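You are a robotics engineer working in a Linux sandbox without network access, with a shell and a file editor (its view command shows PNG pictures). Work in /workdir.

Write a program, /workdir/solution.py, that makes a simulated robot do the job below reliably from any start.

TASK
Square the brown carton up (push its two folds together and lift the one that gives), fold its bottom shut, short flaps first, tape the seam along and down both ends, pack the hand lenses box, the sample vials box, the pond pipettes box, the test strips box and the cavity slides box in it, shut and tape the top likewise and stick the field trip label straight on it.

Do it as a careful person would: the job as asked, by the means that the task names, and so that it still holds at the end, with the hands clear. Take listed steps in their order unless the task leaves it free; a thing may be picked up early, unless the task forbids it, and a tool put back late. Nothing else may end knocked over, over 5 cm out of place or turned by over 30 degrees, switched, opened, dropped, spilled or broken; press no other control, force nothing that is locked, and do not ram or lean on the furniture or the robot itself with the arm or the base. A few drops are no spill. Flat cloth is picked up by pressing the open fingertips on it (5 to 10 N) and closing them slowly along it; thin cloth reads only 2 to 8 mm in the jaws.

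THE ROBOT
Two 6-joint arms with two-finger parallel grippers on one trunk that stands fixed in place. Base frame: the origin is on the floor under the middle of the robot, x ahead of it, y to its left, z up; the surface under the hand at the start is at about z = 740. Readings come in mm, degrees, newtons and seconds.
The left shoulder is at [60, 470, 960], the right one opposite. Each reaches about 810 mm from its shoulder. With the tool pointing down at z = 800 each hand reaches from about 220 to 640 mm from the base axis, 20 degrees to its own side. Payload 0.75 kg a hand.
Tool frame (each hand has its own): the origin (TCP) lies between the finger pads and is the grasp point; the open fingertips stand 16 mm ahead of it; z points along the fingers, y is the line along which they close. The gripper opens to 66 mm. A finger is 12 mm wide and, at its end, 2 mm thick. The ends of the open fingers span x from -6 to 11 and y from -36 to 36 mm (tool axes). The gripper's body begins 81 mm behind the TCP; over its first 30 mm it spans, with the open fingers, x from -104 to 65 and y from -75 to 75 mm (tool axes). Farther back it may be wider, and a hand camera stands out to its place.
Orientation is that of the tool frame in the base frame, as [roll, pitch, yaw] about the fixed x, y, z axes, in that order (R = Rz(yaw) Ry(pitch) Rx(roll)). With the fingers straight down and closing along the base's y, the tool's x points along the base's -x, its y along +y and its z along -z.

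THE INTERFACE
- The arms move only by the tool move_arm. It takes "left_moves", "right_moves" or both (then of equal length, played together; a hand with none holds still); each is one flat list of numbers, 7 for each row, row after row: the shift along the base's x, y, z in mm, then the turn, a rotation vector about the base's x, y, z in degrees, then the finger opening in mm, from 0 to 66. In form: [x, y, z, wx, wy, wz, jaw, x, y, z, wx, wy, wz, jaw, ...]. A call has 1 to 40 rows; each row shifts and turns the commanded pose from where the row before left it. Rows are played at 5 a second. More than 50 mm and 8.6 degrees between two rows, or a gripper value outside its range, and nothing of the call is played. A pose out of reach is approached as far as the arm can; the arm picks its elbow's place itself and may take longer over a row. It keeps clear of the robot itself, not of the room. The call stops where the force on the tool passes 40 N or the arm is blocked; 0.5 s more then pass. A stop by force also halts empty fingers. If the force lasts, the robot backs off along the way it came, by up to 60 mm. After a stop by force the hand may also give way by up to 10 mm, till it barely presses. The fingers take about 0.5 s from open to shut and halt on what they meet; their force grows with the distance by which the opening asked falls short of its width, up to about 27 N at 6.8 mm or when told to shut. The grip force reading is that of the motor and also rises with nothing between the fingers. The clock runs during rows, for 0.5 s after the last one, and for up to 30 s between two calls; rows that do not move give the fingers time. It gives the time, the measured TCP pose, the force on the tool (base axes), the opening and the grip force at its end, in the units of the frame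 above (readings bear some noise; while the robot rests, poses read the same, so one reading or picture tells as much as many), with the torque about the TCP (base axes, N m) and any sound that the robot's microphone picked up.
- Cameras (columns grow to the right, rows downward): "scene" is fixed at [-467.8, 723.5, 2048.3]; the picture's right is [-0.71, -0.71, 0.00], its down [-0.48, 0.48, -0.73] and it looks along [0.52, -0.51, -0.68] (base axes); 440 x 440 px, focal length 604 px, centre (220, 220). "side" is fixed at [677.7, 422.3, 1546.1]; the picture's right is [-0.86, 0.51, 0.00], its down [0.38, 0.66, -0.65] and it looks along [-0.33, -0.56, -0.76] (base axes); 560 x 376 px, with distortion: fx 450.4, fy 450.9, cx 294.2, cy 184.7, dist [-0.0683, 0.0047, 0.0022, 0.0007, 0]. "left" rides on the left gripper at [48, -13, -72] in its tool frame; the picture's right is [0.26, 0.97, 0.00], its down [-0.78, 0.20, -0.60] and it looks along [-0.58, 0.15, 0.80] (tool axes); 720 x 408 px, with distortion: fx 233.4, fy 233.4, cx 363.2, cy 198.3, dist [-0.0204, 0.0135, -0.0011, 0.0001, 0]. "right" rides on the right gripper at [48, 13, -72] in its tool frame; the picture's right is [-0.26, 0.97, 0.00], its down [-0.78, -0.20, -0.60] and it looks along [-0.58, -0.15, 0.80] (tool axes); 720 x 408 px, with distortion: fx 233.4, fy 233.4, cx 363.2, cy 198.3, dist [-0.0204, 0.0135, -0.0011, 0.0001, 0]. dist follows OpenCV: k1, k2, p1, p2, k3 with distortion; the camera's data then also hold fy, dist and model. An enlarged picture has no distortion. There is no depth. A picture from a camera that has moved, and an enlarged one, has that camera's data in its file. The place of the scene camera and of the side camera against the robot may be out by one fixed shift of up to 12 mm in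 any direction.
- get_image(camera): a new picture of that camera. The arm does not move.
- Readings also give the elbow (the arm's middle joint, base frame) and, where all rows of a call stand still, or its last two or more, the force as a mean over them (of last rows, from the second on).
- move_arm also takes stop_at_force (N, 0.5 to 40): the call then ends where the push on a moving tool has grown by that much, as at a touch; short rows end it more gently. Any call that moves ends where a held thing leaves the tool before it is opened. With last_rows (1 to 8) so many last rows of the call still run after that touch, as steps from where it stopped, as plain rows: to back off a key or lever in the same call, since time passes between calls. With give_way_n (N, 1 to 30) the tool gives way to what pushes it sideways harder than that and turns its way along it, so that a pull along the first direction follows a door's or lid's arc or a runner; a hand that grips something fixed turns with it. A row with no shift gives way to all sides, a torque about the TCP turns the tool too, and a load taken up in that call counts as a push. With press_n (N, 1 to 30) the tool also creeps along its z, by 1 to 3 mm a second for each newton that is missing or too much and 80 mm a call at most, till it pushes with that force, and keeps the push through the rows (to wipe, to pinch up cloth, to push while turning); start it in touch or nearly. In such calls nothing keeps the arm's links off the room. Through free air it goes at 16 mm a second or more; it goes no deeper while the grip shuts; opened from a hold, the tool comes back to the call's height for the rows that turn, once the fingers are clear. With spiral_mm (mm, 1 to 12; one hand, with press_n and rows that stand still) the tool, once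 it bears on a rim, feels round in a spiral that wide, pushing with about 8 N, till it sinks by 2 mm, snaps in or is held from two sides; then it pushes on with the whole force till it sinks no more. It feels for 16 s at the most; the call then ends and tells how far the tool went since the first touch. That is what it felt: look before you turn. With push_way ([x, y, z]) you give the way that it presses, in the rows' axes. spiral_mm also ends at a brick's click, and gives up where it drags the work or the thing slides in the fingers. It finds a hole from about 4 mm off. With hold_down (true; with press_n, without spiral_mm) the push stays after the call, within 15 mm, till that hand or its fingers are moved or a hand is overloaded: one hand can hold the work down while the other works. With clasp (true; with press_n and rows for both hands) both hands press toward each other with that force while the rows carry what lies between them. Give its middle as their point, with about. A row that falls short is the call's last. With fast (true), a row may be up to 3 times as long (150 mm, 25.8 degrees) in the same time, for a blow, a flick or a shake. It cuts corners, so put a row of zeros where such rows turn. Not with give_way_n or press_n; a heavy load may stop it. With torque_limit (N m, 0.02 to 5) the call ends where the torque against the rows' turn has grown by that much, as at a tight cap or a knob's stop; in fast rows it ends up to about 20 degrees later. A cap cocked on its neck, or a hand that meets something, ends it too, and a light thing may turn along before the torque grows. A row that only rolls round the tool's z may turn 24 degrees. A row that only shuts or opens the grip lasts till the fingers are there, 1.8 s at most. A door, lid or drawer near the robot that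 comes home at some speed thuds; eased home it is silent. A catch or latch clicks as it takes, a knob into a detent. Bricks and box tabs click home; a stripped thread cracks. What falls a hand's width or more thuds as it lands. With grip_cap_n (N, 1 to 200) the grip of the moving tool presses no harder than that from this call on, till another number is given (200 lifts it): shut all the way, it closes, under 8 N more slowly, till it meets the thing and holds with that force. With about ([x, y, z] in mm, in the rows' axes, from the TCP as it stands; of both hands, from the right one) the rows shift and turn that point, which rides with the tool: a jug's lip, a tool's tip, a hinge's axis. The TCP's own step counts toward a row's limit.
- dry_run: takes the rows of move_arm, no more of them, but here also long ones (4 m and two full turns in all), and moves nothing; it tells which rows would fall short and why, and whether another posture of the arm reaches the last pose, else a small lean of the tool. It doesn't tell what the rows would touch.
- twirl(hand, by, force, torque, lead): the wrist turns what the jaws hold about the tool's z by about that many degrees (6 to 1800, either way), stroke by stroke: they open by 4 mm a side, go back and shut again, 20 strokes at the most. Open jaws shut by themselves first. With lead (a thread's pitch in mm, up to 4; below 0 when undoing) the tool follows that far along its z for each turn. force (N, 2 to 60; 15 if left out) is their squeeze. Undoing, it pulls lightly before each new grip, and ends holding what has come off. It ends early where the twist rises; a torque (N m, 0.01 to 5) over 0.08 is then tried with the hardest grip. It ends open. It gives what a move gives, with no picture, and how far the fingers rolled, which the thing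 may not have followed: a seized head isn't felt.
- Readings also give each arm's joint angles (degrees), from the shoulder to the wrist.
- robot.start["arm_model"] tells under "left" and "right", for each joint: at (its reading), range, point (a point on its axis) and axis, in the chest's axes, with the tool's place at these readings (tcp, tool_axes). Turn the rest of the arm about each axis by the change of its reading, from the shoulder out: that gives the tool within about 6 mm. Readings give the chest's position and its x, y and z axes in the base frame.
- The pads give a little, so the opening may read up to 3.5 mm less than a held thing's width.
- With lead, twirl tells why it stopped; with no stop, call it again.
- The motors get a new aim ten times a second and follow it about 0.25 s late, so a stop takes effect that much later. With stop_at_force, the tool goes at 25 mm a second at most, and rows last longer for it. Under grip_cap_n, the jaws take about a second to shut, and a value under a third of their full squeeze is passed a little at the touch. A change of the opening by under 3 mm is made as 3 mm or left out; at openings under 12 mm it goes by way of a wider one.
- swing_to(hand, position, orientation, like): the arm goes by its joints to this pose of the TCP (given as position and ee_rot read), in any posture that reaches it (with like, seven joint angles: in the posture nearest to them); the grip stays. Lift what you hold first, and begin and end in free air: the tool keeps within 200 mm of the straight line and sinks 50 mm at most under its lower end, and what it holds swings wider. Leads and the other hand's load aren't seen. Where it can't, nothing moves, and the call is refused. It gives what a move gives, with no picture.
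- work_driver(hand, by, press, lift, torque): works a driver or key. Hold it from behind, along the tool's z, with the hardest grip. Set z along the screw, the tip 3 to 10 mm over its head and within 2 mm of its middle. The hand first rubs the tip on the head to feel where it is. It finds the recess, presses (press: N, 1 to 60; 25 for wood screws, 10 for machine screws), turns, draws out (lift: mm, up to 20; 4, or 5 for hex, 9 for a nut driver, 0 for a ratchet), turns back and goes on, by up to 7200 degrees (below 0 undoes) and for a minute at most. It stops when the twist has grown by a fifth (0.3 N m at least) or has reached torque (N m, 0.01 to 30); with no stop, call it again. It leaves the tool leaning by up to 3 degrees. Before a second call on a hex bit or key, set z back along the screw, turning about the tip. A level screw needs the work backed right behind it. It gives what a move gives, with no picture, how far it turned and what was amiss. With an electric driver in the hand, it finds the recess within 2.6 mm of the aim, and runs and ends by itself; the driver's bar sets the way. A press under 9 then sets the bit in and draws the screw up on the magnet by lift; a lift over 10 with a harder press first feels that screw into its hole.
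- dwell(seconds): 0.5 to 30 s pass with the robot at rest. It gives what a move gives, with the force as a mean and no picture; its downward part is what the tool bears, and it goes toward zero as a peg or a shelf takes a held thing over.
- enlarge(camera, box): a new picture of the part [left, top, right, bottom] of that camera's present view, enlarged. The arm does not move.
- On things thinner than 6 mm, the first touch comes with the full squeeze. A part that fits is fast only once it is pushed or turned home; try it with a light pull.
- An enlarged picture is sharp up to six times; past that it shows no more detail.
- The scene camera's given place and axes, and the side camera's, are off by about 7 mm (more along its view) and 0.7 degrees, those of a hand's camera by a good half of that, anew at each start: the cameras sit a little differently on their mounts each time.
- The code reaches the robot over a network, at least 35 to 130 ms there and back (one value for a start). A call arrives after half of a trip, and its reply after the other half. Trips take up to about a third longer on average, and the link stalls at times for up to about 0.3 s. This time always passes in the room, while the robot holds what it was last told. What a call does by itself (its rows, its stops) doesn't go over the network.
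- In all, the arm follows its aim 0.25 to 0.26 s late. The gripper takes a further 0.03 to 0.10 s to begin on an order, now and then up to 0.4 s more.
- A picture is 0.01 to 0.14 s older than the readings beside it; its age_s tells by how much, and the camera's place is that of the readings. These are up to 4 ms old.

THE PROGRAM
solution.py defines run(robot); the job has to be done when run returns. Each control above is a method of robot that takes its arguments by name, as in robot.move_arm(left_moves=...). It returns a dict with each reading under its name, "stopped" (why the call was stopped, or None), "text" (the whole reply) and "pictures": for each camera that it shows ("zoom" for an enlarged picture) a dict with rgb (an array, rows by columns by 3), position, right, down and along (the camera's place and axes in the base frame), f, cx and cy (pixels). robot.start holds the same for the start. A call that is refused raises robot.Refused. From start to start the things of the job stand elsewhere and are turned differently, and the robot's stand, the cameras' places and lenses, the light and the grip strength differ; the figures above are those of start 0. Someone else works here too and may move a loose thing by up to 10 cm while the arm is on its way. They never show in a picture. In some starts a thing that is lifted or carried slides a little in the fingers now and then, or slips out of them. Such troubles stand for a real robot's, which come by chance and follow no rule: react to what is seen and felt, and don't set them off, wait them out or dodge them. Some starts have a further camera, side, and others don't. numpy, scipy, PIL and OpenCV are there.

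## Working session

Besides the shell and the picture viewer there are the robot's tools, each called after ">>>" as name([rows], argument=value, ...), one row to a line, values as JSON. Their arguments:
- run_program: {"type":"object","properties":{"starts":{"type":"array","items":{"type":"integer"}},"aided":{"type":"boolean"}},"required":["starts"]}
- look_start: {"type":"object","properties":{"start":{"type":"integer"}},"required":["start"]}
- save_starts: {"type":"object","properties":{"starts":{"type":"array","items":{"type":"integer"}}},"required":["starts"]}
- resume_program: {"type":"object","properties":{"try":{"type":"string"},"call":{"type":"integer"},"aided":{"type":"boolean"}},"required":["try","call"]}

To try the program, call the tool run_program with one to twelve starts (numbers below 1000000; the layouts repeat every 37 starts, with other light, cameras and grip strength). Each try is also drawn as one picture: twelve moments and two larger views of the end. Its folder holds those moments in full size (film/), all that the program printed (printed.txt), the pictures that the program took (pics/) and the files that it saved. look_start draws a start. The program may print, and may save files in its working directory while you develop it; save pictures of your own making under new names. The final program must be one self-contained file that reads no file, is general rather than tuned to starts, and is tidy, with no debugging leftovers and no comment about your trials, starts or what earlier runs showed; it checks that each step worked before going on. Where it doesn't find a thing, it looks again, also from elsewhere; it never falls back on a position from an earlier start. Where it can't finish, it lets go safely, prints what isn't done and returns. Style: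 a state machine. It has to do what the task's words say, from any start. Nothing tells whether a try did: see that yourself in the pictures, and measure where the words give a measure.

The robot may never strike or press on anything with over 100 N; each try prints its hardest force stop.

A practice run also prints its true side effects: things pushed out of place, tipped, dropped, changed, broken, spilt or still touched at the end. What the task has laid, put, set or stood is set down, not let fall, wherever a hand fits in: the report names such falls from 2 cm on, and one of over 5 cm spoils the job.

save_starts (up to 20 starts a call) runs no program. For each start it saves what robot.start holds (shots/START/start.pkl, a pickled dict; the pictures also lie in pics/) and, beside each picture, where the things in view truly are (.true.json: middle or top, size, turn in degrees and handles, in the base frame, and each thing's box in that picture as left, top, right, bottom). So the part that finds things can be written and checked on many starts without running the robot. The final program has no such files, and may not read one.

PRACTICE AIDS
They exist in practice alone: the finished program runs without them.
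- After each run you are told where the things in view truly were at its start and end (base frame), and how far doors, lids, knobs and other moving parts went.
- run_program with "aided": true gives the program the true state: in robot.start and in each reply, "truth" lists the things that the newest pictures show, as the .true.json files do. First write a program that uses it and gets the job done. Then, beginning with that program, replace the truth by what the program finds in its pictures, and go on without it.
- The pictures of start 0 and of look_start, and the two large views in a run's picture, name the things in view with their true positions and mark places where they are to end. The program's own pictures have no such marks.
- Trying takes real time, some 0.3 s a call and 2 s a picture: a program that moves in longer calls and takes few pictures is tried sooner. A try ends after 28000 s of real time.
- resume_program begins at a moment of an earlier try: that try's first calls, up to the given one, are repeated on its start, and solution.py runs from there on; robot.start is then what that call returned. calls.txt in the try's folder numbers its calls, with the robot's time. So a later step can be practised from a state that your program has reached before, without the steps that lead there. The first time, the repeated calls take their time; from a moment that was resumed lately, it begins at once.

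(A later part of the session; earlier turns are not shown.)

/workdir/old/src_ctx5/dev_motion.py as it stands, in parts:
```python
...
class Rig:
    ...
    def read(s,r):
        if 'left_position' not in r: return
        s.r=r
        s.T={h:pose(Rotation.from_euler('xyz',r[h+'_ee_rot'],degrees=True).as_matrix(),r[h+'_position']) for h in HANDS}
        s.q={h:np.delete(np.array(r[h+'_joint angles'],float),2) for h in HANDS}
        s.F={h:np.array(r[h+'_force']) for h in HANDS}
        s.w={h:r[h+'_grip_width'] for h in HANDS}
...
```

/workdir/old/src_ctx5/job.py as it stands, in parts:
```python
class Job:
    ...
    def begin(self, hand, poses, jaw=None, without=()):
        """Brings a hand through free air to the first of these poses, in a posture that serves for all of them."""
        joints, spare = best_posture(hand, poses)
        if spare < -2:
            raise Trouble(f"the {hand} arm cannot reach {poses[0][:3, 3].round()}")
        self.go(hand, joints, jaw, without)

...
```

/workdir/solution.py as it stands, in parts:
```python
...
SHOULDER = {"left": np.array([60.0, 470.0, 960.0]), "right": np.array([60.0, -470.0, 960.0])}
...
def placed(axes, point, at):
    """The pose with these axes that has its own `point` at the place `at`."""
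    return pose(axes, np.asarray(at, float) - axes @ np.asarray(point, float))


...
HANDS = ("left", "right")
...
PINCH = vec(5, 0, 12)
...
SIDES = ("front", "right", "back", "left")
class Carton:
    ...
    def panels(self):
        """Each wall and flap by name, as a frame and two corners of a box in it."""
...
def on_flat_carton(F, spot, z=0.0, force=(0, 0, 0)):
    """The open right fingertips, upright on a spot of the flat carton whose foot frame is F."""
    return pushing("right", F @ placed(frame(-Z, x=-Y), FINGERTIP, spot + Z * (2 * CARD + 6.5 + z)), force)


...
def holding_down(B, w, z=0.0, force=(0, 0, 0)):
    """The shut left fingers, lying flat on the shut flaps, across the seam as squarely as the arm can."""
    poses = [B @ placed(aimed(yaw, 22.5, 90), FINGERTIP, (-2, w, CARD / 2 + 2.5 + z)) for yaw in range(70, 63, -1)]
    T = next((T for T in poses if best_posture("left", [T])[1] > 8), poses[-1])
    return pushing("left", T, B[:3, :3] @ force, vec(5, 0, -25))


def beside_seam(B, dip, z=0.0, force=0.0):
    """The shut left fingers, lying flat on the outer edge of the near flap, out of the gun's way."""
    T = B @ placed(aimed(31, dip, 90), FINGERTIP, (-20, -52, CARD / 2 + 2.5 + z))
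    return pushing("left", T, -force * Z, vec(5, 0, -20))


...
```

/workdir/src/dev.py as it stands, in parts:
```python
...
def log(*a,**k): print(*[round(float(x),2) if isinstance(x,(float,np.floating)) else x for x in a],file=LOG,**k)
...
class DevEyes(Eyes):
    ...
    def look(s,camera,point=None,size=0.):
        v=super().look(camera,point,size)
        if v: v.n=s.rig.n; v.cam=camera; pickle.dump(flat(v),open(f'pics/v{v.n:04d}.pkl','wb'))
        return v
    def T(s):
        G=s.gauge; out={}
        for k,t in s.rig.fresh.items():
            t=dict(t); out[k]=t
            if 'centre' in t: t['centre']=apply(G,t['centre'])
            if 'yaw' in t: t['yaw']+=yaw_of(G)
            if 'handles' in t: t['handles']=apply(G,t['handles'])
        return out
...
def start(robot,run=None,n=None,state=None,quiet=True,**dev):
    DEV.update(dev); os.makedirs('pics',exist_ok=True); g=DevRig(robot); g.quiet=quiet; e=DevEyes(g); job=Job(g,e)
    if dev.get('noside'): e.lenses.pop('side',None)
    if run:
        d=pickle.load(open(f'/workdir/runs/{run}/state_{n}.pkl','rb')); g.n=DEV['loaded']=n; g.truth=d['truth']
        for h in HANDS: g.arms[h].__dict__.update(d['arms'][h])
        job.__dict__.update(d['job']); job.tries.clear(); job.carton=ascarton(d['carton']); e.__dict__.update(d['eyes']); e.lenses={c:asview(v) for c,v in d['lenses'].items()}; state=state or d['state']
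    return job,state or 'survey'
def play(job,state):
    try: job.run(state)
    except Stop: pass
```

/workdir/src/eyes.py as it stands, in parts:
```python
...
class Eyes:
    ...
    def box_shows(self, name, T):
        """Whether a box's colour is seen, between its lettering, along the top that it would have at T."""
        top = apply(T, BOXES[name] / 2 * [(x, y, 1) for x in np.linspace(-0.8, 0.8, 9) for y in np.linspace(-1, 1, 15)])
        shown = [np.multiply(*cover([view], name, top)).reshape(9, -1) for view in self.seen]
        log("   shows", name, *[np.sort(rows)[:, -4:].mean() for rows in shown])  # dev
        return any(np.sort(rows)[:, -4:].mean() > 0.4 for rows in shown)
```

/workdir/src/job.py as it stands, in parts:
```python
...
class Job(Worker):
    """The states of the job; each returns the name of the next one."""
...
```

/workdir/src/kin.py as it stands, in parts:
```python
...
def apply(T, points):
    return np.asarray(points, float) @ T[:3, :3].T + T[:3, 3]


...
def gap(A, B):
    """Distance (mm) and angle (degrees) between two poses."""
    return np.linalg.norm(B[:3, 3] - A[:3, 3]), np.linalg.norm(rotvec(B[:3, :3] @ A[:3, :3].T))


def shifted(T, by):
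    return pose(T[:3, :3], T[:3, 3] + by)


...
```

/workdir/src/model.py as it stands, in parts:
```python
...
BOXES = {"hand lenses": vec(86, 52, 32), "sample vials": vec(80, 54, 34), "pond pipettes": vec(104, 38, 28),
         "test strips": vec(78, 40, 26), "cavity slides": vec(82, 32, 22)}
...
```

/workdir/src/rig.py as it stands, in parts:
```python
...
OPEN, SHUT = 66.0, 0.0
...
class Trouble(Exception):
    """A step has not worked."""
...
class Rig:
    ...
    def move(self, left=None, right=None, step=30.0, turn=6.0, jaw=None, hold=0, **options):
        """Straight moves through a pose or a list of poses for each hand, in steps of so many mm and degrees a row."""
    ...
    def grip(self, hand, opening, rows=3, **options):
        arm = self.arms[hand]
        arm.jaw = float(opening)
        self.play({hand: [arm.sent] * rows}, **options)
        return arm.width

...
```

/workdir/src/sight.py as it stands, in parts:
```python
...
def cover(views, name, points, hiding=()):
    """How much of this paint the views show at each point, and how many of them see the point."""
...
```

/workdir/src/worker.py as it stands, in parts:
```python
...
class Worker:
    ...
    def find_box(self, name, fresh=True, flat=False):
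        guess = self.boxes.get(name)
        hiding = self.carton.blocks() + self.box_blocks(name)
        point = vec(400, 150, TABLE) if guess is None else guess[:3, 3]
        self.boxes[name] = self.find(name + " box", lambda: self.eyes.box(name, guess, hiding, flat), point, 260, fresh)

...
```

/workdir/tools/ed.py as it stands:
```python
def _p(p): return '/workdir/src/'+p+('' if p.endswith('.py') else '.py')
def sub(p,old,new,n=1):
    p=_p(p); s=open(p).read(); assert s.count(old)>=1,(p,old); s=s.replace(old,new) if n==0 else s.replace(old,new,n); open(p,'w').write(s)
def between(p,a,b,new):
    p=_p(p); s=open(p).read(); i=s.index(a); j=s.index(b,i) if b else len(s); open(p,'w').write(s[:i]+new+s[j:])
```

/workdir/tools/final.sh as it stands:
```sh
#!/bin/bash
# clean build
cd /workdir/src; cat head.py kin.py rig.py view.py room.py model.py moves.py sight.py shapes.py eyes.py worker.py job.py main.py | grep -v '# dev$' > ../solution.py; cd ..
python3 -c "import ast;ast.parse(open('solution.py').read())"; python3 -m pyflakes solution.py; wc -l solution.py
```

View /workdir/tmp/a.png

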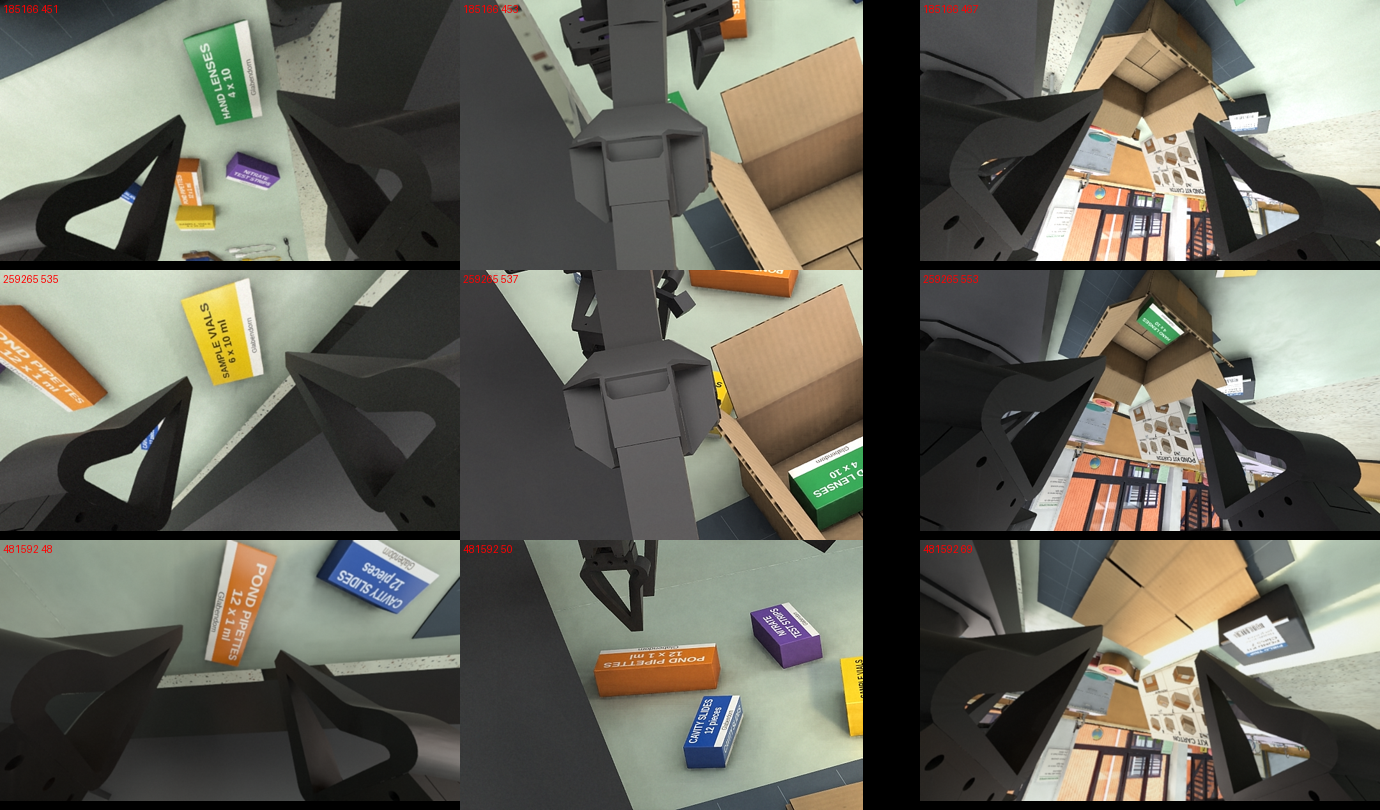

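```bash
cd /workdir && grep -n "take_box\|straddle" src/job.py && python3 - <<'E'
exec(open('tools/ed.py').read())
between('eyes','    def box_shows(self, name, T):',None,'''    def box_shows(self, name, T, least=0.4):
        """Whether a box's colour is seen, between its lettering, along so much of the top that it would have at T."""
        top = apply(T, BOXES[name] / 2 * [(x, y, 1) for x in np.linspace(-0.8, 0.8, 9) for y in np.linspace(-1, 1, 15)])

        def length(values):
            return np.sort(values.reshape(9, -1))[:, -4:].mean()

        covers = [cover([view], name, top) for view in self.seen]
        log("   shows", name, *[length(share * weight) / max(length(weight), 0.3) for share, weight in covers])  # dev
        return any(length(share * weight) > least * max(length(weight), 0.3) for share, weight in covers)

    def box_under(self, hand, name, T):
        """Whether a new picture from this hand shows the box at T."""
        self.seen = [self.look(hand)]
        return self.box_shows(name, T, least=0.7)
''')
between('job','    def take_box(self, hand, name, grab, held):','        self.touched = name\n','''    def has_moved(self, name):
        """Looks again for a box that lay flat; tells whether it is elsewhere now."""
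        before = self.boxes[name]
        if before[2, 2] > 0.5:
            self.find_box(name, flat=True)
        distance, turn = gap(before, self.boxes[name])
        return distance > 14 or turn > 10

    def close_in(self, hand, name, grab):
        """Brings the open fingers over a box; gives False if a look on the way down shows it elsewhere."""
        over = shifted(self.boxes[name] @ grab, 60 * Z)
        self.begin(hand, [over, self.boxes[name] @ grab], OPEN)
        self.busy.add(hand)
        if self.has_moved(name):
            return False
        self.rig.move(**{hand: shifted(self.boxes[name] @ grab, 22 * Z)}, step=20)
        if self.eyes.box_under(hand, name, self.boxes[name]):
            return True
        log("   gone", name)  # dev
        self.rig.move(**{hand: over}, step=20, hold=1)
        return not self.has_moved(name)

    def take_box(self, hand, name, grab, held):
        """Picks a box up; gives False if it has moved and needs another grip."""
        rig, size = self.rig, BOXES[name]
        if not self.close_in(hand, name, grab):
            self.busy.discard(hand)
            self.tries["take_box", name] += 1
            if self.tries["take_box", name] % 3 == 0:
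                raise Trouble(f"the {name} box is not where it was")
            return False
''')
E
cat tools/mk.sh; grep -n "^def run" -A40 src/dev.py | cut -c1-170
```

```text
442:    def straddle(self, hand, name, aim):
458:    def take_box(self, hand, name, grab, held):
468:            self.tries["take_box", name] += 1
469:            if self.tries["take_box", name] % 3 == 0:
473:        pick = self.straddle(hand, name, self.boxes[name] @ grab)
581:        self.take_box(hand, name, grab, held)
604:                if self.take_box(hand, name, grab, held):
656:        if not self.take_box("right", name, grab, held):
#!/bin/bash
# build dev solution.py: mk.sh 'python args for start()'  or  mk.sh exp/X.py
cd /workdir/src; cat head.py kin.py rig.py view.py room.py model.py moves.py sight.py shapes.py eyes.py worker.py job.py dev.py > ../solution.py; cd ..
if [ -f "$1" ]; then cat "$1" >> solution.py; else printf 'def run(robot):\n    play(*start(robot,%s))\n' "$1" >> solution.py; fi
python3 -c "import ast;ast.parse(open('solution.py').read())"; python3 -m pyflakes solution.py 2>/dev/null | grep undefined
```

```bash
cd /workdir && sed -n 592,628p src/job.py; grep -n "^def start" -A26 src/dev.py | cut -c1-190; grep -n "^def play" -A14 src/dev.py | cut -c1-190; grep -n "^def mark" -A12 src/dev.py | cut -c1-190
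```

```text
        rig = self.rig
        self.inspect_box(name)
        if self.boxes[name][2, 2] > 0.5:
            return
        hand, grab, held, way, fallen = self.plan_topple(name)
        self.park(OTHER[hand])
        self.take_box(hand, name, grab, held)
        self.begin(hand, way, without=[name])
        rig.move(**{hand: way[1]}, step=10, hold=1)
        rig.move(**{hand: way[2:5]}, step=8, turn=4, hold=1)
        rig.grip(hand, BOXES[name][2] + 12, grip_cap_n=FULL_GRIP_N)
        self.boxes[name] = fallen
        del self.carried[hand], self.load[hand]
        rig.move(**{hand: way[5]}, step=6)
        self.busy.discard(hand)
        self.find_box(name)

    def shift_box(self, name, places, near_will_do=False):
        """Carries a box to one of the places, if need be by way of another one or after drawing it nearer."""
        ways = [(hand, places) for hand in HANDS] + [(hand, self.free_places(name, hand)) for hand in HANDS]
        for _ in range(6):
            if self.boxes[name][2, 2] < 0.5:
                self.topple_box(name)
                continue
            plans = ((way, self.plan_carry(way[0], name, self.boxes[name], way[1])) for way in ways)
            (hand, goals), plan = next((found for found in plans if found[1]), (ways[0], None))
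            if plan:
                grab, held, place = plan
                self.park(OTHER[hand])
                if self.take_box(hand, name, grab, held):
                    self.set_box(hand, place)
                    self.find_box(name, flat=True)
                    if goals is places:
                        return
            elif near_will_do and self.remoteness(name) <= FARTHEST_BOX:
                return
            elif not self.pull_box(name):
125:def start(robot,run=None,n=None,state=None,quiet=True,**dev):
126-    DEV.update(dev); os.makedirs('pics',exist_ok=True); g=DevRig(robot); g.quiet=quiet; e=DevEyes(g); job=Job(g,e)
127-    if dev.get('noside'): e.lenses.pop('side',None)
128-    if run:
129-        d=pickle.load(open(f'/workdir/runs/{run}/state_{n}.pkl','rb')); g.n=DEV['loaded']=n; g.truth=d['truth']
130-        for h in HANDS: g.arms[h].__dict__.update(d['arms'][h])
131-        job.__dict__.update(d['job']); job.tries.clear(); job.carton=ascarton(d['carton']); e.__dict__.update(d['eyes']); e.lenses={c:asview(v) for c,v in d['lenses'].items()}; state=sta
132-    return job,state or 'survey'
133-def play(job,state):
134-    try: job.run(state)
135-    except Stop: pass
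133:def play(job,state):
134-    try: job.run(state)
135-    except Stop: pass
119:def mark(job,state):
120-    g,e=job.rig,job.eyes; log('==',state,g.n,'t%.0f'%g.reply.get('time_s',0))
121-    if g.n==DEV.get('loaded'): return
122-    pickle.dump(dict(arms={h:dict(a.__dict__) for h,a in g.arms.items()},n=g.n,truth=g.truth,state=state,job={k:v for k,v in job.__dict__.items() if k not in('rig','eyes','carton')},cart
123-        eyes=dict(casts=e.casts,fixes=e.fixes,gauge=e.gauge),lenses={c:{**flat(v),'rgb':None} for c,v in e.lenses.items()}),open(f'state_{g.n}.pkl','wb'))
124-    if state==DEV.get('stop'): raise Stop
125-def start(robot,run=None,n=None,state=None,quiet=True,**dev):
126-    DEV.update(dev); os.makedirs('pics',exist_ok=True); g=DevRig(robot); g.quiet=quiet; e=DevEyes(g); job=Job(g,e)
127-    if dev.get('noside'): e.lenses.pop('side',None)
128-    if run:
129-        d=pickle.load(open(f'/workdir/runs/{run}/state_{n}.pkl','rb')); g.n=DEV['loaded']=n; g.truth=d['truth']
130-        for h in HANDS: g.arms[h].__dict__.update(d['arms'][h])
131-        job.__dict__.update(d['job']); job.tries.clear(); job.carton=ascarton(d['carton']); e.__dict__.update(d['eyes']); e.lenses={c:asview(v) for c,v in d['lenses'].items()}; state=sta
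```

```bash
cd /workdir && tools/mk.sh "quiet=True"
```

```text
(no output)
```

>>> run_program(starts=[466638,481592,185166,259265], aided=true)

```text
start 466638: the program ran to its end; ended at 1128 s after 841 calls; force stops 0; side effects: none; picture: runs/176_start466638/film.png
truly, at the start (base frame, mm): brown carton middle [430.0, -120.0, 743.0], turned -86.0 degrees; hand lenses box middle [326.0, 172.0, 756.0], turned -122.0 degrees; brown carton inside top [390.0, -122.0, 815.0], turned -86.0 degrees; sample vials box middle [479.0, 251.0, 757.0], turned -94.0 degrees; pond pipettes box middle [341.0, 304.0, 754.0], turned -179.0 degrees; test strips box middle [494.0, 135.0, 753.0], turned 140.0 degrees; cavity slides box middle [640.0, 184.0, 751.0], turned -126.0 degrees; field trip label middle [609.0, -54.0, 815.0], turned -87.0 degrees; brown carton front bottom flap middle [349.0, -125.0, 743.0], turned to 0.0 degrees (shut 90.0, open 0.0); brown carton left bottom flap middle [350.0, -89.0, 750.0], turned to 0.0 degrees (shut 90.0, open 0.0); brown carton left wall middle [428.0, -85.0, 750.0], turned to 2.0 degrees (shut 90.0, open 0.0); brown carton back bottom flap middle [358.0, -264.0, 752.0], turned to 0.0 degrees (shut 90.0, open 0.0); brown carton back wall middle [439.0, -259.0, 752.0], turned to 178.0 degrees (shut 90.0, open 0.0); brown carton front top flap middle [511.0, -114.0, 743.0], turned to 0.0 degrees (shut 90.0, open 0.0); brown carton left top flap middle [505.0, -80.0, 750.0], turned to 0.0 degrees (shut 90.0, open 0.0); brown carton back top flap middle [520.0, -254.0, 752.0], turned to 0.0 degrees (shut 90.0, open 0.0)
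truly, at the end (base frame, mm): brown carton middle [440.0, -148.0, 789.0], turned -93.0 degrees; hand lenses box middle [368.0, -108.0, 765.0], turned 178.0 degrees; brown carton inside top [368.0, -144.0, 749.0], turned -93.0 degrees; sample vials box middle [362.0, -175.0, 765.0], turned 179.0 degrees; pond pipettes box middle [367.0, -140.0, 794.0], turned 180.0 degrees; test strips box middle [354.0, -92.0, 794.0], turned 177.0 degrees; cavity slides box middle [351.0, -188.0, 794.0], turned 178.0 degrees; field trip label middle [400.0, -146.0, 837.0], turned -3.0 degrees; red tape gun middle [476.0, -461.0, 769.0], turned 11.0 degrees; brown carton right top flap middle [363.0, -218.0, 831.0], turned to 90.0 degrees (shut 90.0, open 0.0); brown carton right wall middle [363.0, -254.0, 789.0], turned to 87.3 degrees (shut 90.0, open 0.0); brown carton back top flap middle [332.0, -149.0, 834.0], turned to 90.2 degrees (shut 90.0, open 0.0); brown carton front top flap middle [404.0, -146.0, 834.0], turned to 90.3 degrees (shut 90.0, open 0.0); brown carton back wall middle [296.0, -147.0, 789.0], turned to 92.7 degrees (shut 90.0, open 0.0)
truly, parts that move: brown carton front bottom flap turns from 90 (shut) to 0 (open) degrees: 0 at the start, -2.3 to 90.4 on the way, 90 at the end; brown carton left bottom flap turns from 90 (shut) to 0 (open) degrees: 0 at the start, 0 to 106 on the way, 89.7 at the end; brown carton left wall turns from 90 (shut) to 0 (open) degrees: 2 at the start, 2 to 135 on the way, 87.3 at the end; brown carton back bottom flap turns from 90 (shut) to 0 (open) degrees: 0 at the start, -7 to 90.1 on the way, 90 at the end; brown carton back wall turns from 90 (shut) to 0 (open) degrees: 178 at the start, 45 to 178 on the way, 92.7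 at the end; brown carton front top flap turns from 90 (shut) to 0 (open) degrees: 0 at the start, -100.9 to 90.3 on the way, 90.3 at the end; brown carton left top flap turns from 90 (shut) to 0 (open) degrees: 0 at the start, -57 to 109.3 on the way, 90 at the end; brown carton back top flap turns from 90 (shut) to 0 (open) degrees: 0 at the start, -76 to 90.4 on the way, 90.2 at the end
The job is done.

start 481592: the program ran to its end; ended at 1212 s after 892 calls; force stops 0; side effects: none; picture: runs/176_start481592/film.png
truly, at the start (base frame, mm): brown carton middle [408.0, -200.0, 743.0], turned -93.0 degrees; hand lenses box middle [578.0, 85.0, 756.0], turned 77.0 degrees; brown carton inside top [368.0, -198.0, 815.0], turned -93.0 degrees; sample vials box middle [414.0, 18.0, 757.0], turned 75.0 degrees; pond pipettes box middle [253.0, 156.0, 754.0], turned 160.0 degrees; test strips box middle [377.0, 167.0, 753.0], turned 95.0 degrees; cavity slides box middle [273.0, 33.0, 751.0], turned 64.0 degrees; field trip label middle [548.0, -129.0, 815.0], turned -90.0 degrees; brown carton back wall middle [401.0, -340.0, 752.0], turned to 178.0 degrees (shut 90.0, open 0.0); brown carton back top flap middle [482.0, -344.0, 752.0], turned to 0.0 degrees (shut 90.0, open 0.0); brown carton right wall middle [399.0, -375.0, 746.0], turned to 2.0 degrees (shut 90.0, open 0.0); brown carton back bottom flap middle [319.0, -336.0, 752.0], turned to 0.0 degrees (shut 90.0, open 0.0); brown carton left wall middle [410.0, -165.0, 750.0], turned to 2.0 degrees (shut 90.0, open 0.0); brown carton front top flap middle [489.0, -205.0, 743.0], turned to 0.0 degrees (shut 90.0, open 0.0); brown carton right top flap middle [476.0, -379.0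, 746.0], turned to -0.0 degrees (shut 90.0, open 0.0); brown carton left top flap middle [487.0, -169.0, 750.0], turned to 0.0 degrees (shut 90.0, open 0.0)
truly, at the end (base frame, mm): brown carton middle [438.0, -152.0, 789.0], turned -92.0 degrees; hand lenses box middle [369.0, -112.0, 765.0], turned 178.0 degrees; brown carton inside top [366.0, -150.0, 749.0], turned -92.0 degrees; sample vials box middle [366.0, -185.0, 765.0], turned 179.0 degrees; pond pipettes box middle [366.0, -149.0, 796.0], turned -4.0 degrees; test strips box middle [354.0, -97.0, 794.0], turned 178.0 degrees; cavity slides box middle [354.0, -202.0, 794.0], turned 178.0 degrees; field trip label middle [398.0, -154.0, 836.0], turned -2.0 degrees; red tape gun middle [432.0, -595.0, 769.0], turned 18.0 degrees; brown carton right top flap middle [363.0, -224.0, 831.0], turned to 89.8 degrees (shut 90.0, open 0.0); brown carton right wall middle [363.0, -259.0, 789.0], turned to 87.8 degrees (shut 90.0, open 0.0); brown carton back top flap middle [330.0, -154.0, 834.0], turned to 90.1 degrees (shut 90.0, open 0.0); brown carton front top flap middle [403.0, -151.0, 834.0], turned to 90.2 degrees (shut 90.0, open 0.0); brown carton right bottom flap middle [363.0, -224.0, 747.0], turned to 89.7 degrees (shut 90.0, open 0.0); brown carton back wall middle [294.0, -153.0, 789.0], turned to 92.2 degrees (shut 90.0, open 0.0)
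truly, parts that move: brown carton back wall turns from 90 (shut) to 0 (open) degrees: 178 at the start, 45 to 178 on the way, 92.2 at the end; brown carton back top flap turns from 90 (shut) to 0 (open) degrees: 0 at the start, -70 to 90.3 on the way, 90.1 at the end; brown carton right wall turns from 90 (shut) to 0 (open) degrees: 2 at the start, 2 to 135 on the way, 87.8 at the end; brown carton back bottom flap turns from 90 (shut) to 0 (open) degrees: 0 at the start, -9.4 to 90.1 on the way, 90 at the end; brown carton left wall turns from 90 (shut) to 0 (open) degrees: 2 at the start, 2 to 135 on the way, 87.8 at the end; brown carton front top flap turns from 90 (shut) to 0 (open) degrees: 0 at the start, -98.7 to 90.2 on the way, 90.2 at the end; brown carton right top flap turns from 90 (shut) to 0 (open) degrees: -0 at the start, -77.3 to 109.2 on the way, 89.8 at the end; brown carton left top flap turns from 90 (shut) to 0 (open) degrees: 0 at the start, -57.1 to 109.4 on the way, 89.8 at the end
The job is done.

start 185166: the program ran to its end; ended at 1155 s after 863 calls; force stops 0; side effects: none; picture: runs/176_start185166/film.png
truly, at the start (base frame, mm): brown carton middle [394.0, -146.0, 743.0], turned -53.0 degrees; hand lenses box middle [337.0, 88.0, 756.0], turned -1.0 degrees; brown carton inside top [362.0, -170.0, 815.0], turned -53.0 degrees; sample vials box middle [476.0, 81.0, 757.0], turned 60.0 degrees; pond pipettes box middle [401.0, 225.0, 754.0], turned -112.0 degrees; test strips box middle [293.0, 188.0, 753.0], turned -129.0 degrees; cavity slides box middle [528.0, 201.0, 751.0], turned 95.0 degrees; field trip label middle [653.0, -79.0, 815.0], turned -111.0 degrees; brown carton back bottom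 flap middle [413.0, -306.0, 752.0], turned to 0.0 degrees (shut 90.0, open 0.0); brown carton back wall middle [478.0, -257.0, 752.0], turned to 178.0 degrees (shut 90.0, open 0.0); brown carton front bottom flap middle [329.0, -195.0, 743.0], turned to 0.0 degrees (shut 90.0, open 0.0); brown carton left bottom flap middle [311.0, -165.0, 750.0], turned to 0.0 degrees (shut 90.0, open 0.0); brown carton left wall middle [372.0, -118.0, 750.0], turned to 2.0 degrees (shut 90.0, open 0.0); brown carton back top flap middle [543.0, -208.0, 752.0], turned to 0.0 degrees (shut 90.0, open 0.0); brown carton front top flap middle [458.0, -97.0, 743.0], turned to 0.0 degrees (shut 90.0, open 0.0); brown carton left top flap middle [434.0, -71.0, 750.0], turned to 0.0 degrees (shut 90.0, open 0.0)
truly, at the end (base frame, mm): brown carton middle [445.0, -156.0, 789.0], turned -93.0 degrees; hand lenses box middle [374.0, -118.0, 764.0], turned 177.0 degrees; brown carton inside top [373.0, -153.0, 749.0], turned -93.0 degrees; pond pipettes box middle [369.0, -154.0, 796.0], turned 177.0 degrees; test strips box middle [358.0, -104.0, 794.0], turned 177.0 degrees; cavity slides box middle [353.0, -207.0, 794.0], turned 177.0 degrees; field trip label middle [406.0, -155.0, 837.0], turned -2.0 degrees; red tape gun middle [440.0, -557.0, 769.0], turned 29.0 degrees; brown carton right top flap middle [369.0, -227.0, 831.0], turned to 90.0 degrees (shut 90.0, open 0.0); brown carton right wall middle [368.0, -263.0, 789.0], turned to 87.5 degrees (shut 90.0, open 0.0); brown carton back top flap middle [337.0, -157.0, 834.0], turned to 90.2 degrees (shut 90.0, open 0.0); brown carton front top flap middle [409.0, -155.0, 834.0], turned to 90.3 degrees (shut 90.0, open 0.0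); brown carton right bottom flap middle [369.0, -227.0, 747.0], turned to 89.7 degrees (shut 90.0, open 0.0); brown carton back wall middle [301.0, -156.0, 789.0], turned to 92.5 degrees (shut 90.0, open 0.0)
truly, parts that move: brown carton back bottom flap turns from 90 (shut) to 0 (open) degrees: 0 at the start, -9.1 to 90.1 on the way, 90 at the end; brown carton back wall turns from 90 (shut) to 0 (open) degrees: 178 at the start, 45 to 178 on the way, 92.5 at the end; brown carton front bottom flap turns from 90 (shut) to 0 (open) degrees: 0 at the start, -4.9 to 90.4 on the way, 90 at the end; brown carton left bottom flap turns from 90 (shut) to 0 (open) degrees: 0 at the start, 0 to 106.4 on the way, 89.7 at the end; brown carton left wall turns from 90 (shut) to 0 (open) degrees: 2 at the start, 2 to 135 on the way, 87.5 at the end; brown carton back top flap turns from 90 (shut) to 0 (open) degrees: 0 at the start, -76 to 90.3 on the way, 90.2 at the end; brown carton front top flap turns from 90 (shut) to 0 (open) degrees: 0 at the start, -99.6 to 90.4 on the way, 90.3 at the end; brown carton left top flap turns from 90 (shut) to 0 (open) degrees: 0 at the start, -59.5 to 108.7 on the way, 90 at the end
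The job is done.

start 259265: the program ran to its end; ended at 1205 s after 867 calls; force stops 0; side effects: none; picture: runs/176_start259265/film.png
truly, at the start (base frame, mm): brown carton middle [358.0, -195.0, 743.0], turned -96.0 degrees; hand lenses box middle [368.0, 31.0, 756.0], turned 90.0 degrees; brown carton inside top [319.0, -191.0, 815.0], turned -96.0 degrees; sample vials box middle [491.0, 51.0, 757.0], turned 72.0 degrees; pond pipettes box middle [417.0, 201.0, 754.0], turned 137.0 degrees; test strips box middle [288.0, 131.0, 753.0], turned 90.0 degrees; cavity slides box middle [293.0, 253.0, 751.0], turned -77.0 degrees; field trip label middle [598.0, -88.0, 815.0], turned -112.0 degrees; brown carton back top flap middle [423.0, -344.0, 752.0], turned to 0.0 degrees (shut 90.0, open 0.0); brown carton back wall middle [342.0, -334.0, 752.0], turned to 178.0 degrees (shut 90.0, open 0.0); brown carton front top flap middle [439.0, -204.0, 743.0], turned to 0.0 degrees (shut 90.0, open 0.0); brown carton left top flap middle [439.0, -169.0, 750.0], turned to 0.0 degrees (shut 90.0, open 0.0); brown carton left wall middle [362.0, -160.0, 750.0], turned to 2.0 degrees (shut 90.0, open 0.0); brown carton back bottom flap middle [262.0, -325.0, 752.0], turned to 0.0 degrees (shut 90.0, open 0.0); brown carton front bottom flap middle [277.0, -186.0, 743.0], turned to 0.0 degrees (shut 90.0, open 0.0); brown carton left bottom flap middle [285.0, -152.0, 750.0], turned to 0.0 degrees (shut 90.0, open 0.0)
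truly, at the end (base frame, mm): brown carton middle [442.0, -162.0, 789.0], turned -98.0 degrees; brown carton inside top [371.0, -152.0, 749.0], turned -98.0 degrees; sample vials box middle [368.0, -190.0, 765.0], turned 171.0 degrees; pond pipettes box middle [370.0, -153.0, 796.0], turned 168.0 degrees; test strips box middle [367.0, -103.0, 794.0], turned 170.0 degrees; cavity slides box middle [348.0, -209.0, 794.0], turned 170.0 degrees; field trip label middle [336.0, -152.0, 836.0], turned 172.0 degrees; red tape gun middle [407.0, -618.0, 769.0], turned -7.0 degrees; brown carton right top flap middle [359.0, -225.0, 831.0], turned to 90.0 degrees (shut 90.0, open 0.0); brown carton right wall middle [355.0, -261.0, 789.0], turned to 87.2 degrees (shut 90.0, open 0.0); brown carton back top flap middle [334.0, -153.0, 834.0], turned to 90.3 degrees (shut 90.0, open 0.0); brown carton front top flap middle [407.0, -157.0, 834.0], turned to 90.2 degrees (shut 90.0, open 0.0); brown carton right bottom flap middle [359.0, -225.0, 747.0], turned to 89.7 degrees (shut 90.0, open 0.0)
truly, parts that move: brown carton back top flap turns from 90 (shut) to 0 (open) degrees: 0 at the start, -68.6 to 90.3 on the way, 90.3 at the end; brown carton back wall turns from 90 (shut) to 0 (open) degrees: 178 at the start, 45 to 178 on the way, 92.8 at the end; brown carton front top flap turns from 90 (shut) to 0 (open) degrees: 0 at the start, -99.3 to 90.3 on the way, 90.2 at the end; brown carton left top flap turns from 90 (shut) to 0 (open) degrees: 0 at the start, -58.8 to 109.2 on the way, 90 at the end; brown carton left wall turns from 90 (shut) to 0 (open) degrees: 2 at the start, 2 to 135 on the way, 87.2 at the end; brown carton back bottom flap turns from 90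 (shut) to 0 (open) degrees: 0 at the start, -9.3 to 90.1 on the way, 90 at the end; brown carton front bottom flap turns from 90 (shut) to 0 (open) degrees: 0 at the start, -1.5 to 90.4 on the way, 90 at the end; brown carton left bottom flap turns from 90 (shut) to 0 (open) degrees: 0 at the start, 0 to 104.5 on the way, 89.7 at the end
The job is done.
```

```bash
cd /workdir && for r in runs/176_*; do echo $r; grep -h "shows\|gone\|lookout\|check_box" $r/log.txt | tr -s ' ' | sed 's/ shows//; s/ lenses//; s/ vials//; s/ pipettes//; s/ strips//; s/ slides//; s/== check_box.*/CHECK/' | tr '\n' ';'; echo; done
```

```text
runs/176_start185166
 test 0.33; gone test; test 1.0; hand 1.0; sample 1.0; hand 1.0; hand 1.0;CHECK; hand 0.0 1.0 1.0 1.0; sample 1.0; sample 1.0;CHECK; sample 0.44 1.0 1.0 1.0; pond 1.0; pond 1.0;CHECK; pond 0.86 1.0 1.0 1.0; test 0.97; test 1.0;CHECK; test 0.0 0.95 1.0 1.0; cavity 1.0; cavity 1.0;CHECK; cavity 0.0 0.84 0.99 0.99;
runs/176_start259265
 test 0.96; hand 1.0; sample 1.0; hand 1.0; hand 0.34; gone hand; hand 1.0; hand 1.0;CHECK; hand 0.0 0.98 1.0 1.0; sample 1.0; sample 1.0;CHECK; sample 0.46 1.0 1.0 1.0; pond 1.0; pond 1.0;CHECK; pond 0.84 1.0 1.0 1.0; test 0.96; test 1.0;CHECK; test 0.0 0.93 1.0 1.0; cavity 0.86; cavity 1.0;CHECK; cavity 0.0 0.86 0.98 0.98;
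runs/176_start466638
 hand 1.0; cavity 1.0; hand 1.0; hand 1.0;CHECK; hand 0.0 1.0 1.0 0.67; sample 1.0; sample 1.0;CHECK; sample 0.08 1.0 1.0 0.74; pond 1.0; pond 1.0;CHECK; pond 0.84 1.0 1.0 1.0; test 0.99; test 1.0;CHECK; test 0.0 0.94 1.0 1.0; cavity 0.99; cavity 0.99;CHECK; cavity 0.0 0.91 1.0 1.0;
runs/176_start481592
 pond 0.99; test 0.99; cavity 1.0; sample 1.0; hand 1.0; hand 1.0; hand 1.0;CHECK; hand 0.0 1.0 0.75 1.0; sample 1.0; sample 1.0;CHECK; sample 0.25 1.0 0.66 0.08; pond 0.99; pond 1.0;CHECK; pond 0.79 1.0 0.96 1.0; test 0.99; test 1.0;CHECK; test 0.0 0.97 0.86 1.0; cavity 0.98; cavity 1.0;CHECK; cavity 0.0 0.94 0.65 0.14;
```

```bash
cd /workdir && grep "== check_box" runs/176_start481592/log.txt; N=$(grep "== check_box" runs/176_start481592/log.txt | tail -1 | awk '{print $3}'); cat > exp/chk.py <<E
def run(robot):
    job,state=start(robot,run='176_start481592',n=$N,stop='fold_short_flaps')
    real,measure,count=job.eyes.box_shows,job.measure_carton,collections.Counter()
    def shows(*a,**k):
        count['s']+=1
        return real(*a,**k) and count['s']>5
    def meas(*a,**k):
        count['m']+=1
        if count['m']==1: raise Trouble('forced')
        return measure(*a,**k)
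    job.eyes.box_shows=shows; Job.measure_carton=lambda self,*a,**k: meas(*a,**k)
    play(job,state)
E
tools/mk.sh exp/chk.py; echo $N
```

```text
== check_box 472 t639
== check_box 520 t707
== check_box 567 t770
== check_box 614 t828
== check_box 662 t890
662
```

>>> resume_program(try="176_start481592", call=662, aided=true)

```text
start 481592: the program ran to its end; ended at 933 s after 44 calls; force stops 0; side effects: none; picture: runs/177_start481592/film.png
truly, at the start (base frame, mm): brown carton middle [408.0, -200.0, 743.0], turned -93.0 degrees; hand lenses box middle [578.0, 85.0, 756.0], turned 77.0 degrees; brown carton inside top [368.0, -198.0, 815.0], turned -93.0 degrees; sample vials box middle [414.0, 18.0, 757.0], turned 75.0 degrees; pond pipettes box middle [253.0, 156.0, 754.0], turned 160.0 degrees; test strips box middle [377.0, 167.0, 753.0], turned 95.0 degrees; cavity slides box middle [273.0, 33.0, 751.0], turned 64.0 degrees; field trip label middle [548.0, -129.0, 815.0], turned -90.0 degrees; brown carton back wall middle [401.0, -340.0, 752.0], turned to 178.0 degrees (shut 90.0, open 0.0); brown carton back top flap middle [482.0, -344.0, 752.0], turned to 0.0 degrees (shut 90.0, open 0.0); brown carton right wall middle [399.0, -375.0, 746.0], turned to 2.0 degrees (shut 90.0, open 0.0); brown carton back bottom flap middle [319.0, -336.0, 752.0], turned to 0.0 degrees (shut 90.0, open 0.0); brown carton left wall middle [410.0, -165.0, 750.0], turned to 2.0 degrees (shut 90.0, open 0.0); brown carton front top flap middle [489.0, -205.0, 743.0], turned to 0.0 degrees (shut 90.0, open 0.0); brown carton right top flap middle [476.0, -379.0, 746.0], turned to -0.0 degrees (shut 90.0, open 0.0); brown carton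 left top flap middle [487.0, -169.0, 750.0], turned to 0.0 degrees (shut 90.0, open 0.0)
truly, at the end (base frame, mm): brown carton middle [431.0, -144.0, 789.0], turned -90.0 degrees; hand lenses box middle [359.0, -106.0, 765.0], turned -180.0 degrees; brown carton inside top [360.0, -145.0, 749.0], turned -90.0 degrees; sample vials box middle [359.0, -178.0, 765.0], turned -178.0 degrees; pond pipettes box middle [357.0, -143.0, 795.0], turned -1.0 degrees; test strips box middle [344.0, -92.0, 794.0], turned 180.0 degrees; cavity slides box middle [347.0, -195.0, 794.0], turned -179.0 degrees; field trip label middle [548.0, -129.0, 815.0], turned -90.0 degrees; brown carton right top flap middle [361.0, -276.0, 859.0], turned to -37.7 degrees (shut 90.0, open 0.0); red tape gun middle [433.0, -594.0, 769.0], turned 18.0 degrees; brown carton right wall middle [360.0, -254.0, 789.0], turned to 87.9 degrees (shut 90.0, open 0.0); brown carton back top flap middle [268.0, -150.0, 864.0], turned to -34.6 degrees (shut 90.0, open 0.0); brown carton right bottom flap middle [359.0, -218.0, 747.0], turned to 89.7 degrees (shut 90.0, open 0.0); brown carton front top flap middle [459.0, -144.0, 858.0], turned to -49.6 degrees (shut 90.0, open 0.0)
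truly, parts that move: brown carton back wall turns from 90 (shut) to 0 (open) degrees: 178 at the start, 45 to 178 on the way, 92.1 at the end; brown carton back top flap turns from 90 (shut) to 0 (open) degrees: 0 at the start, -70 to 5.3 on the way, -34.6 at the end; brown carton right wall turns from 90 (shut) to 0 (open) degrees: 2 at the start, 2 to 135 on the way, 87.9 at the end; brown carton back bottom flap turns from 90 (shut) to 0 (open) degrees: 0 at the start, -9.4 to 90.1 on the way, 90 at the end; brown carton left wall turns from 90 (shut) to 0 (open) degrees: 2 at the start, 2 to 135 on the way, 87.9 at the end; brown carton front top flap turns from 90 (shut) to 0 (open) degrees: 0 at the start, -98.7 to 2.5 on the way, -49.6 at the end; brown carton right top flap turns from 90 (shut) to 0 (open) degrees: -0 at the start, -77.3 to -0 on the way, -37.7 at the end; brown carton left top flap turns from 90 (shut) to 0 (open) degrees: 0 at the start, -57.1 to 0 on the way, -27.4 at the end
check_box: forced
```

```bash
cd /workdir && grep -v "^   fit\|^   carton" runs/177_start481592/log.txt | cut -c1-140 | head -30; tools/final.sh; cp solution.py old/final_178.py; rm -rf old/src_ctx21a; cp -r src old/src_ctx21a; wc solution.py; grep -n "# dev\|log(\|peek\|truth" solution.py | head; awk 'length>132' solution.py | wc -l; python3 - <<'E'
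import random
random.seed(5)
for l in (9,14,16,20,21,22,23,24,25,3,30,35):
    s=random.randrange(3000,27000)*37+l; print(s,end=', ')
E
df -h /workdir | tail -1
```

```text
== check_box 662 t0
!! TROUBLE check_box 662 forced
   PEEK 663 Bb=90 Bt=-35 Bw=92 Ft=-50 Lt=-27 Rb=90 Rt=-38 Rw=88 hand[-38.8  -2.  -69. ]t0 samp[ 33.2  -2.4 -69. ]t2 pond[ -1.8  -4.2 -39. ]t
== take_stock 663 t0
   C #669 Lscsi 355 0.77 d1.1 up [ 354.9 -147.3  -90.5   89.2] [-34 -54 -30 -40] | err [1.7 0.7 0.1 1.3] [-35 -50 -30 -38] 
   C #675 LRscsi 482 0.77 d0.8 up [ 355.3 -147.5  -90.5   88.8] [-35 -50 -31 -37] | err [2.1 0.8 0.2 0.9] [-35 -50 -27 -38] 
== check_box 677 t908
   C #680 Lscsi 366 0.87 d1.0 up [ 352.5 -150.3  -90.7   88.1] [-34 -51 -29 -39] | err [-0.6 -2.2 -0.1  0.2] [-35 -50 -29 -38] 
   shows cavity slides 0.0 0.66 0.21
   lookout packed cavity slides box right
   shows cavity slides 0.0 0.66 0.21 0.98 0.64 0.2
   lookout packed cavity slides box left
   shows cavity slides 0.0 0.66 0.21 0.98 0.64 0.2 0.97 0.89 0.65 0.2
   lookout packed cavity slides box right
   shows cavity slides 0.0 0.66 0.21 0.98 0.64 0.2 0.97 0.89 0.65 0.2 0.97 1.0 0.65 0.2
   lookout packed cavity slides box right
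   shows cavity slides 0.0 0.66 0.21 0.98 0.64 0.2 0.97 0.89 0.65 0.2 0.97 1.0 0.65 0.2 0.98 0.0 0.65 0.2
   lookout packed cavity slides box left
   shows cavity slides 0.0 0.66 0.21 0.98 0.64 0.2 0.97 0.89 0.65 0.2 0.97 1.0 0.65 0.2 0.98 0.0 0.65 0.2 0.86 0.0 0.64 0.2
== pack_boxes 704 t0
== fold_short_flaps 706 t933
2841 solution.py
  2841  17939 142749 solution.py
964:# log(red / green) and log(green / blue).
978:    return -np.diff(np.log(rgb + np.float32(8)), axis=-1)
1004:        return ramp(np.log(smooth[..., :2].mean(-1) + 1), np.log(245), np.log(70))
1374:    colours = np.log(sample(cv2.GaussianBlur(view.rgb, (0, 0), 1.0), pixels) + 8.0)
6
866216, 420704, 545692, 948108, 901526, 753638, 146173, 675533, 412945, 897808, 173893, 301178, /dev/vda        252G   21G   61G  26% /
python3.13: No module named pyflakes
```

```bash
cd /workdir && python3 - <<'E'
import symtable,builtins,ast,re
src=open('solution.py').read()
ns={}; exec(compile(src,'s','exec'),ns)
def walk(t):
    for s in t.get_symbols():
        if s.is_global() and s.is_referenced() and s.get_name() not in ns and not hasattr(builtins,s.get_name()): print('undefined',s.get_name(),t.get_name())
    for c in t.get_children(): walk(c)
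walk(symtable.symtable(src,'s','exec'))
for n in ast.walk(ast.parse(src)):
    if isinstance(n,ast.FunctionDef) and len(re.findall(r'\b'+n.name+r'\b',src))<2 and not n.name.startswith('__'): print('unused',n.name)
for k in ns:
    if k.isupper() and len(re.findall(r'\b'+k+r'\b',src))<2: print('unused',k)
print(max(map(len,src.splitlines())))
E
awk 'length>132{print NR": "$0}' solution.py
```

```text
undefined part top
undefined s top
135
748:         flaps = [block(T, np.subtract(low, 2), np.add(high, 2)) for name, (T, low, high) in self.panels().items() if name not in SIDES]
1554:         stretches += [(f"the {hand} wall", vec(SIDE[hand] * end, 0, z) + 2 * steps * Z) for hand in HANDS for z in range(-12, -37, -4)]
1876:         top = placed(T[:3, :3], PINCH, SHOULDER["right"] * (1, 1, 0) + 400 * heading(bearing("right", T[:3, 3])) + (TABLE + 290) * Z)
1952:             way = [on_flat_carton(F, spot, 70 + self.carton.slant[2]), on_flat_carton(F, spot, 12), on_flat_carton(F, spot, 0, -6 * Z),
2659:         rig.move(left=[holding_down(B, 12, 0, -3 * Z), holding_down(B, 12, 20), beside_seam(B, dip, 25), beside_seam(B, dip, 0, 11)],
2682:                  right=[carrying_gun(gun_on_seam(B, *stop), self.hold, 0 * Z) for stop in ((end + 30, -50, 60), (end + 60, 20, 70))])
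```

```bash
cd /workdir && grep -n -A1 "way = \[on_flat_carton(F, spot, 70 + self" src/job.py; grep -n -A1 "rig.move(left=\[holding_down(B, 12, 0, -3 \* Z), holding_down(B, 12, 20)" src/job.py; python3 - <<'E'
exec(open('tools/ed.py').read())
sub('model','np.add(high, 2)) for name, (T, low, high) in self.panels().items() if name not in SIDES]','np.add(high, 2))\n                 for name, (T, low, high) in self.panels().items() if name not in SIDES]')
sub('eyes','+ 2 * steps * Z) for hand in HANDS for z in','+ 2 * steps * Z)\n                      for hand in HANDS for z in')
sub('job','top = placed(T[:3, :3], PINCH, SHOULDER["right"] * (1, 1, 0) +','top = placed(T[:3, :3], PINCH,\n                     SHOULDER["right"] * (1, 1, 0) +')
sub('job','on_flat_carton(F, spot, 12), on_flat_carton(F, spot, 0, -6 * Z),\n','on_flat_carton(F, spot, 12),\n                   on_flat_carton(F, spot, 0, -6 * Z),\n')
sub('job','holding_down(B, 12, 20), beside_seam(B, dip, 25), beside_seam(B, dip, 0, 11)],','holding_down(B, 12, 20),\n                       beside_seam(B, dip, 25), beside_seam(B, dip, 0, 11)],')
sub('job','self.hold, 0 * Z) for stop in ((end + 30, -50, 60)','self.hold, 0 * Z)\n                        for stop in ((end + 30, -50, 60)')
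E
tools/final.sh 2>/dev/null; python3 -c "
import ast; print(ast.dump(ast.parse(open('solution.py').read()))==ast.dump(ast.parse(open('old/final_178.py').read())))"; cp solution.py old/final_178.py; rm -rf old/src_ctx21a; cp -r src old/src_ctx21a
```

```text
224:            way = [on_flat_carton(F, spot, 70 + self.carton.slant[2]), on_flat_carton(F, spot, 12), on_flat_carton(F, spot, 0, -6 * Z),
225-                   *(on_flat_carton(blend(F, G, t), spot, 0, 2 * unit(shift) - 6 * Z) for t in np.linspace(0.25, 1, 4)),
951:        rig.move(left=[holding_down(B, 12, 0, -3 * Z), holding_down(B, 12, 20), beside_seam(B, dip, 25), beside_seam(B, dip, 0, 11)],
952-                 step=12, hold=1)
2847 solution.py
True
```

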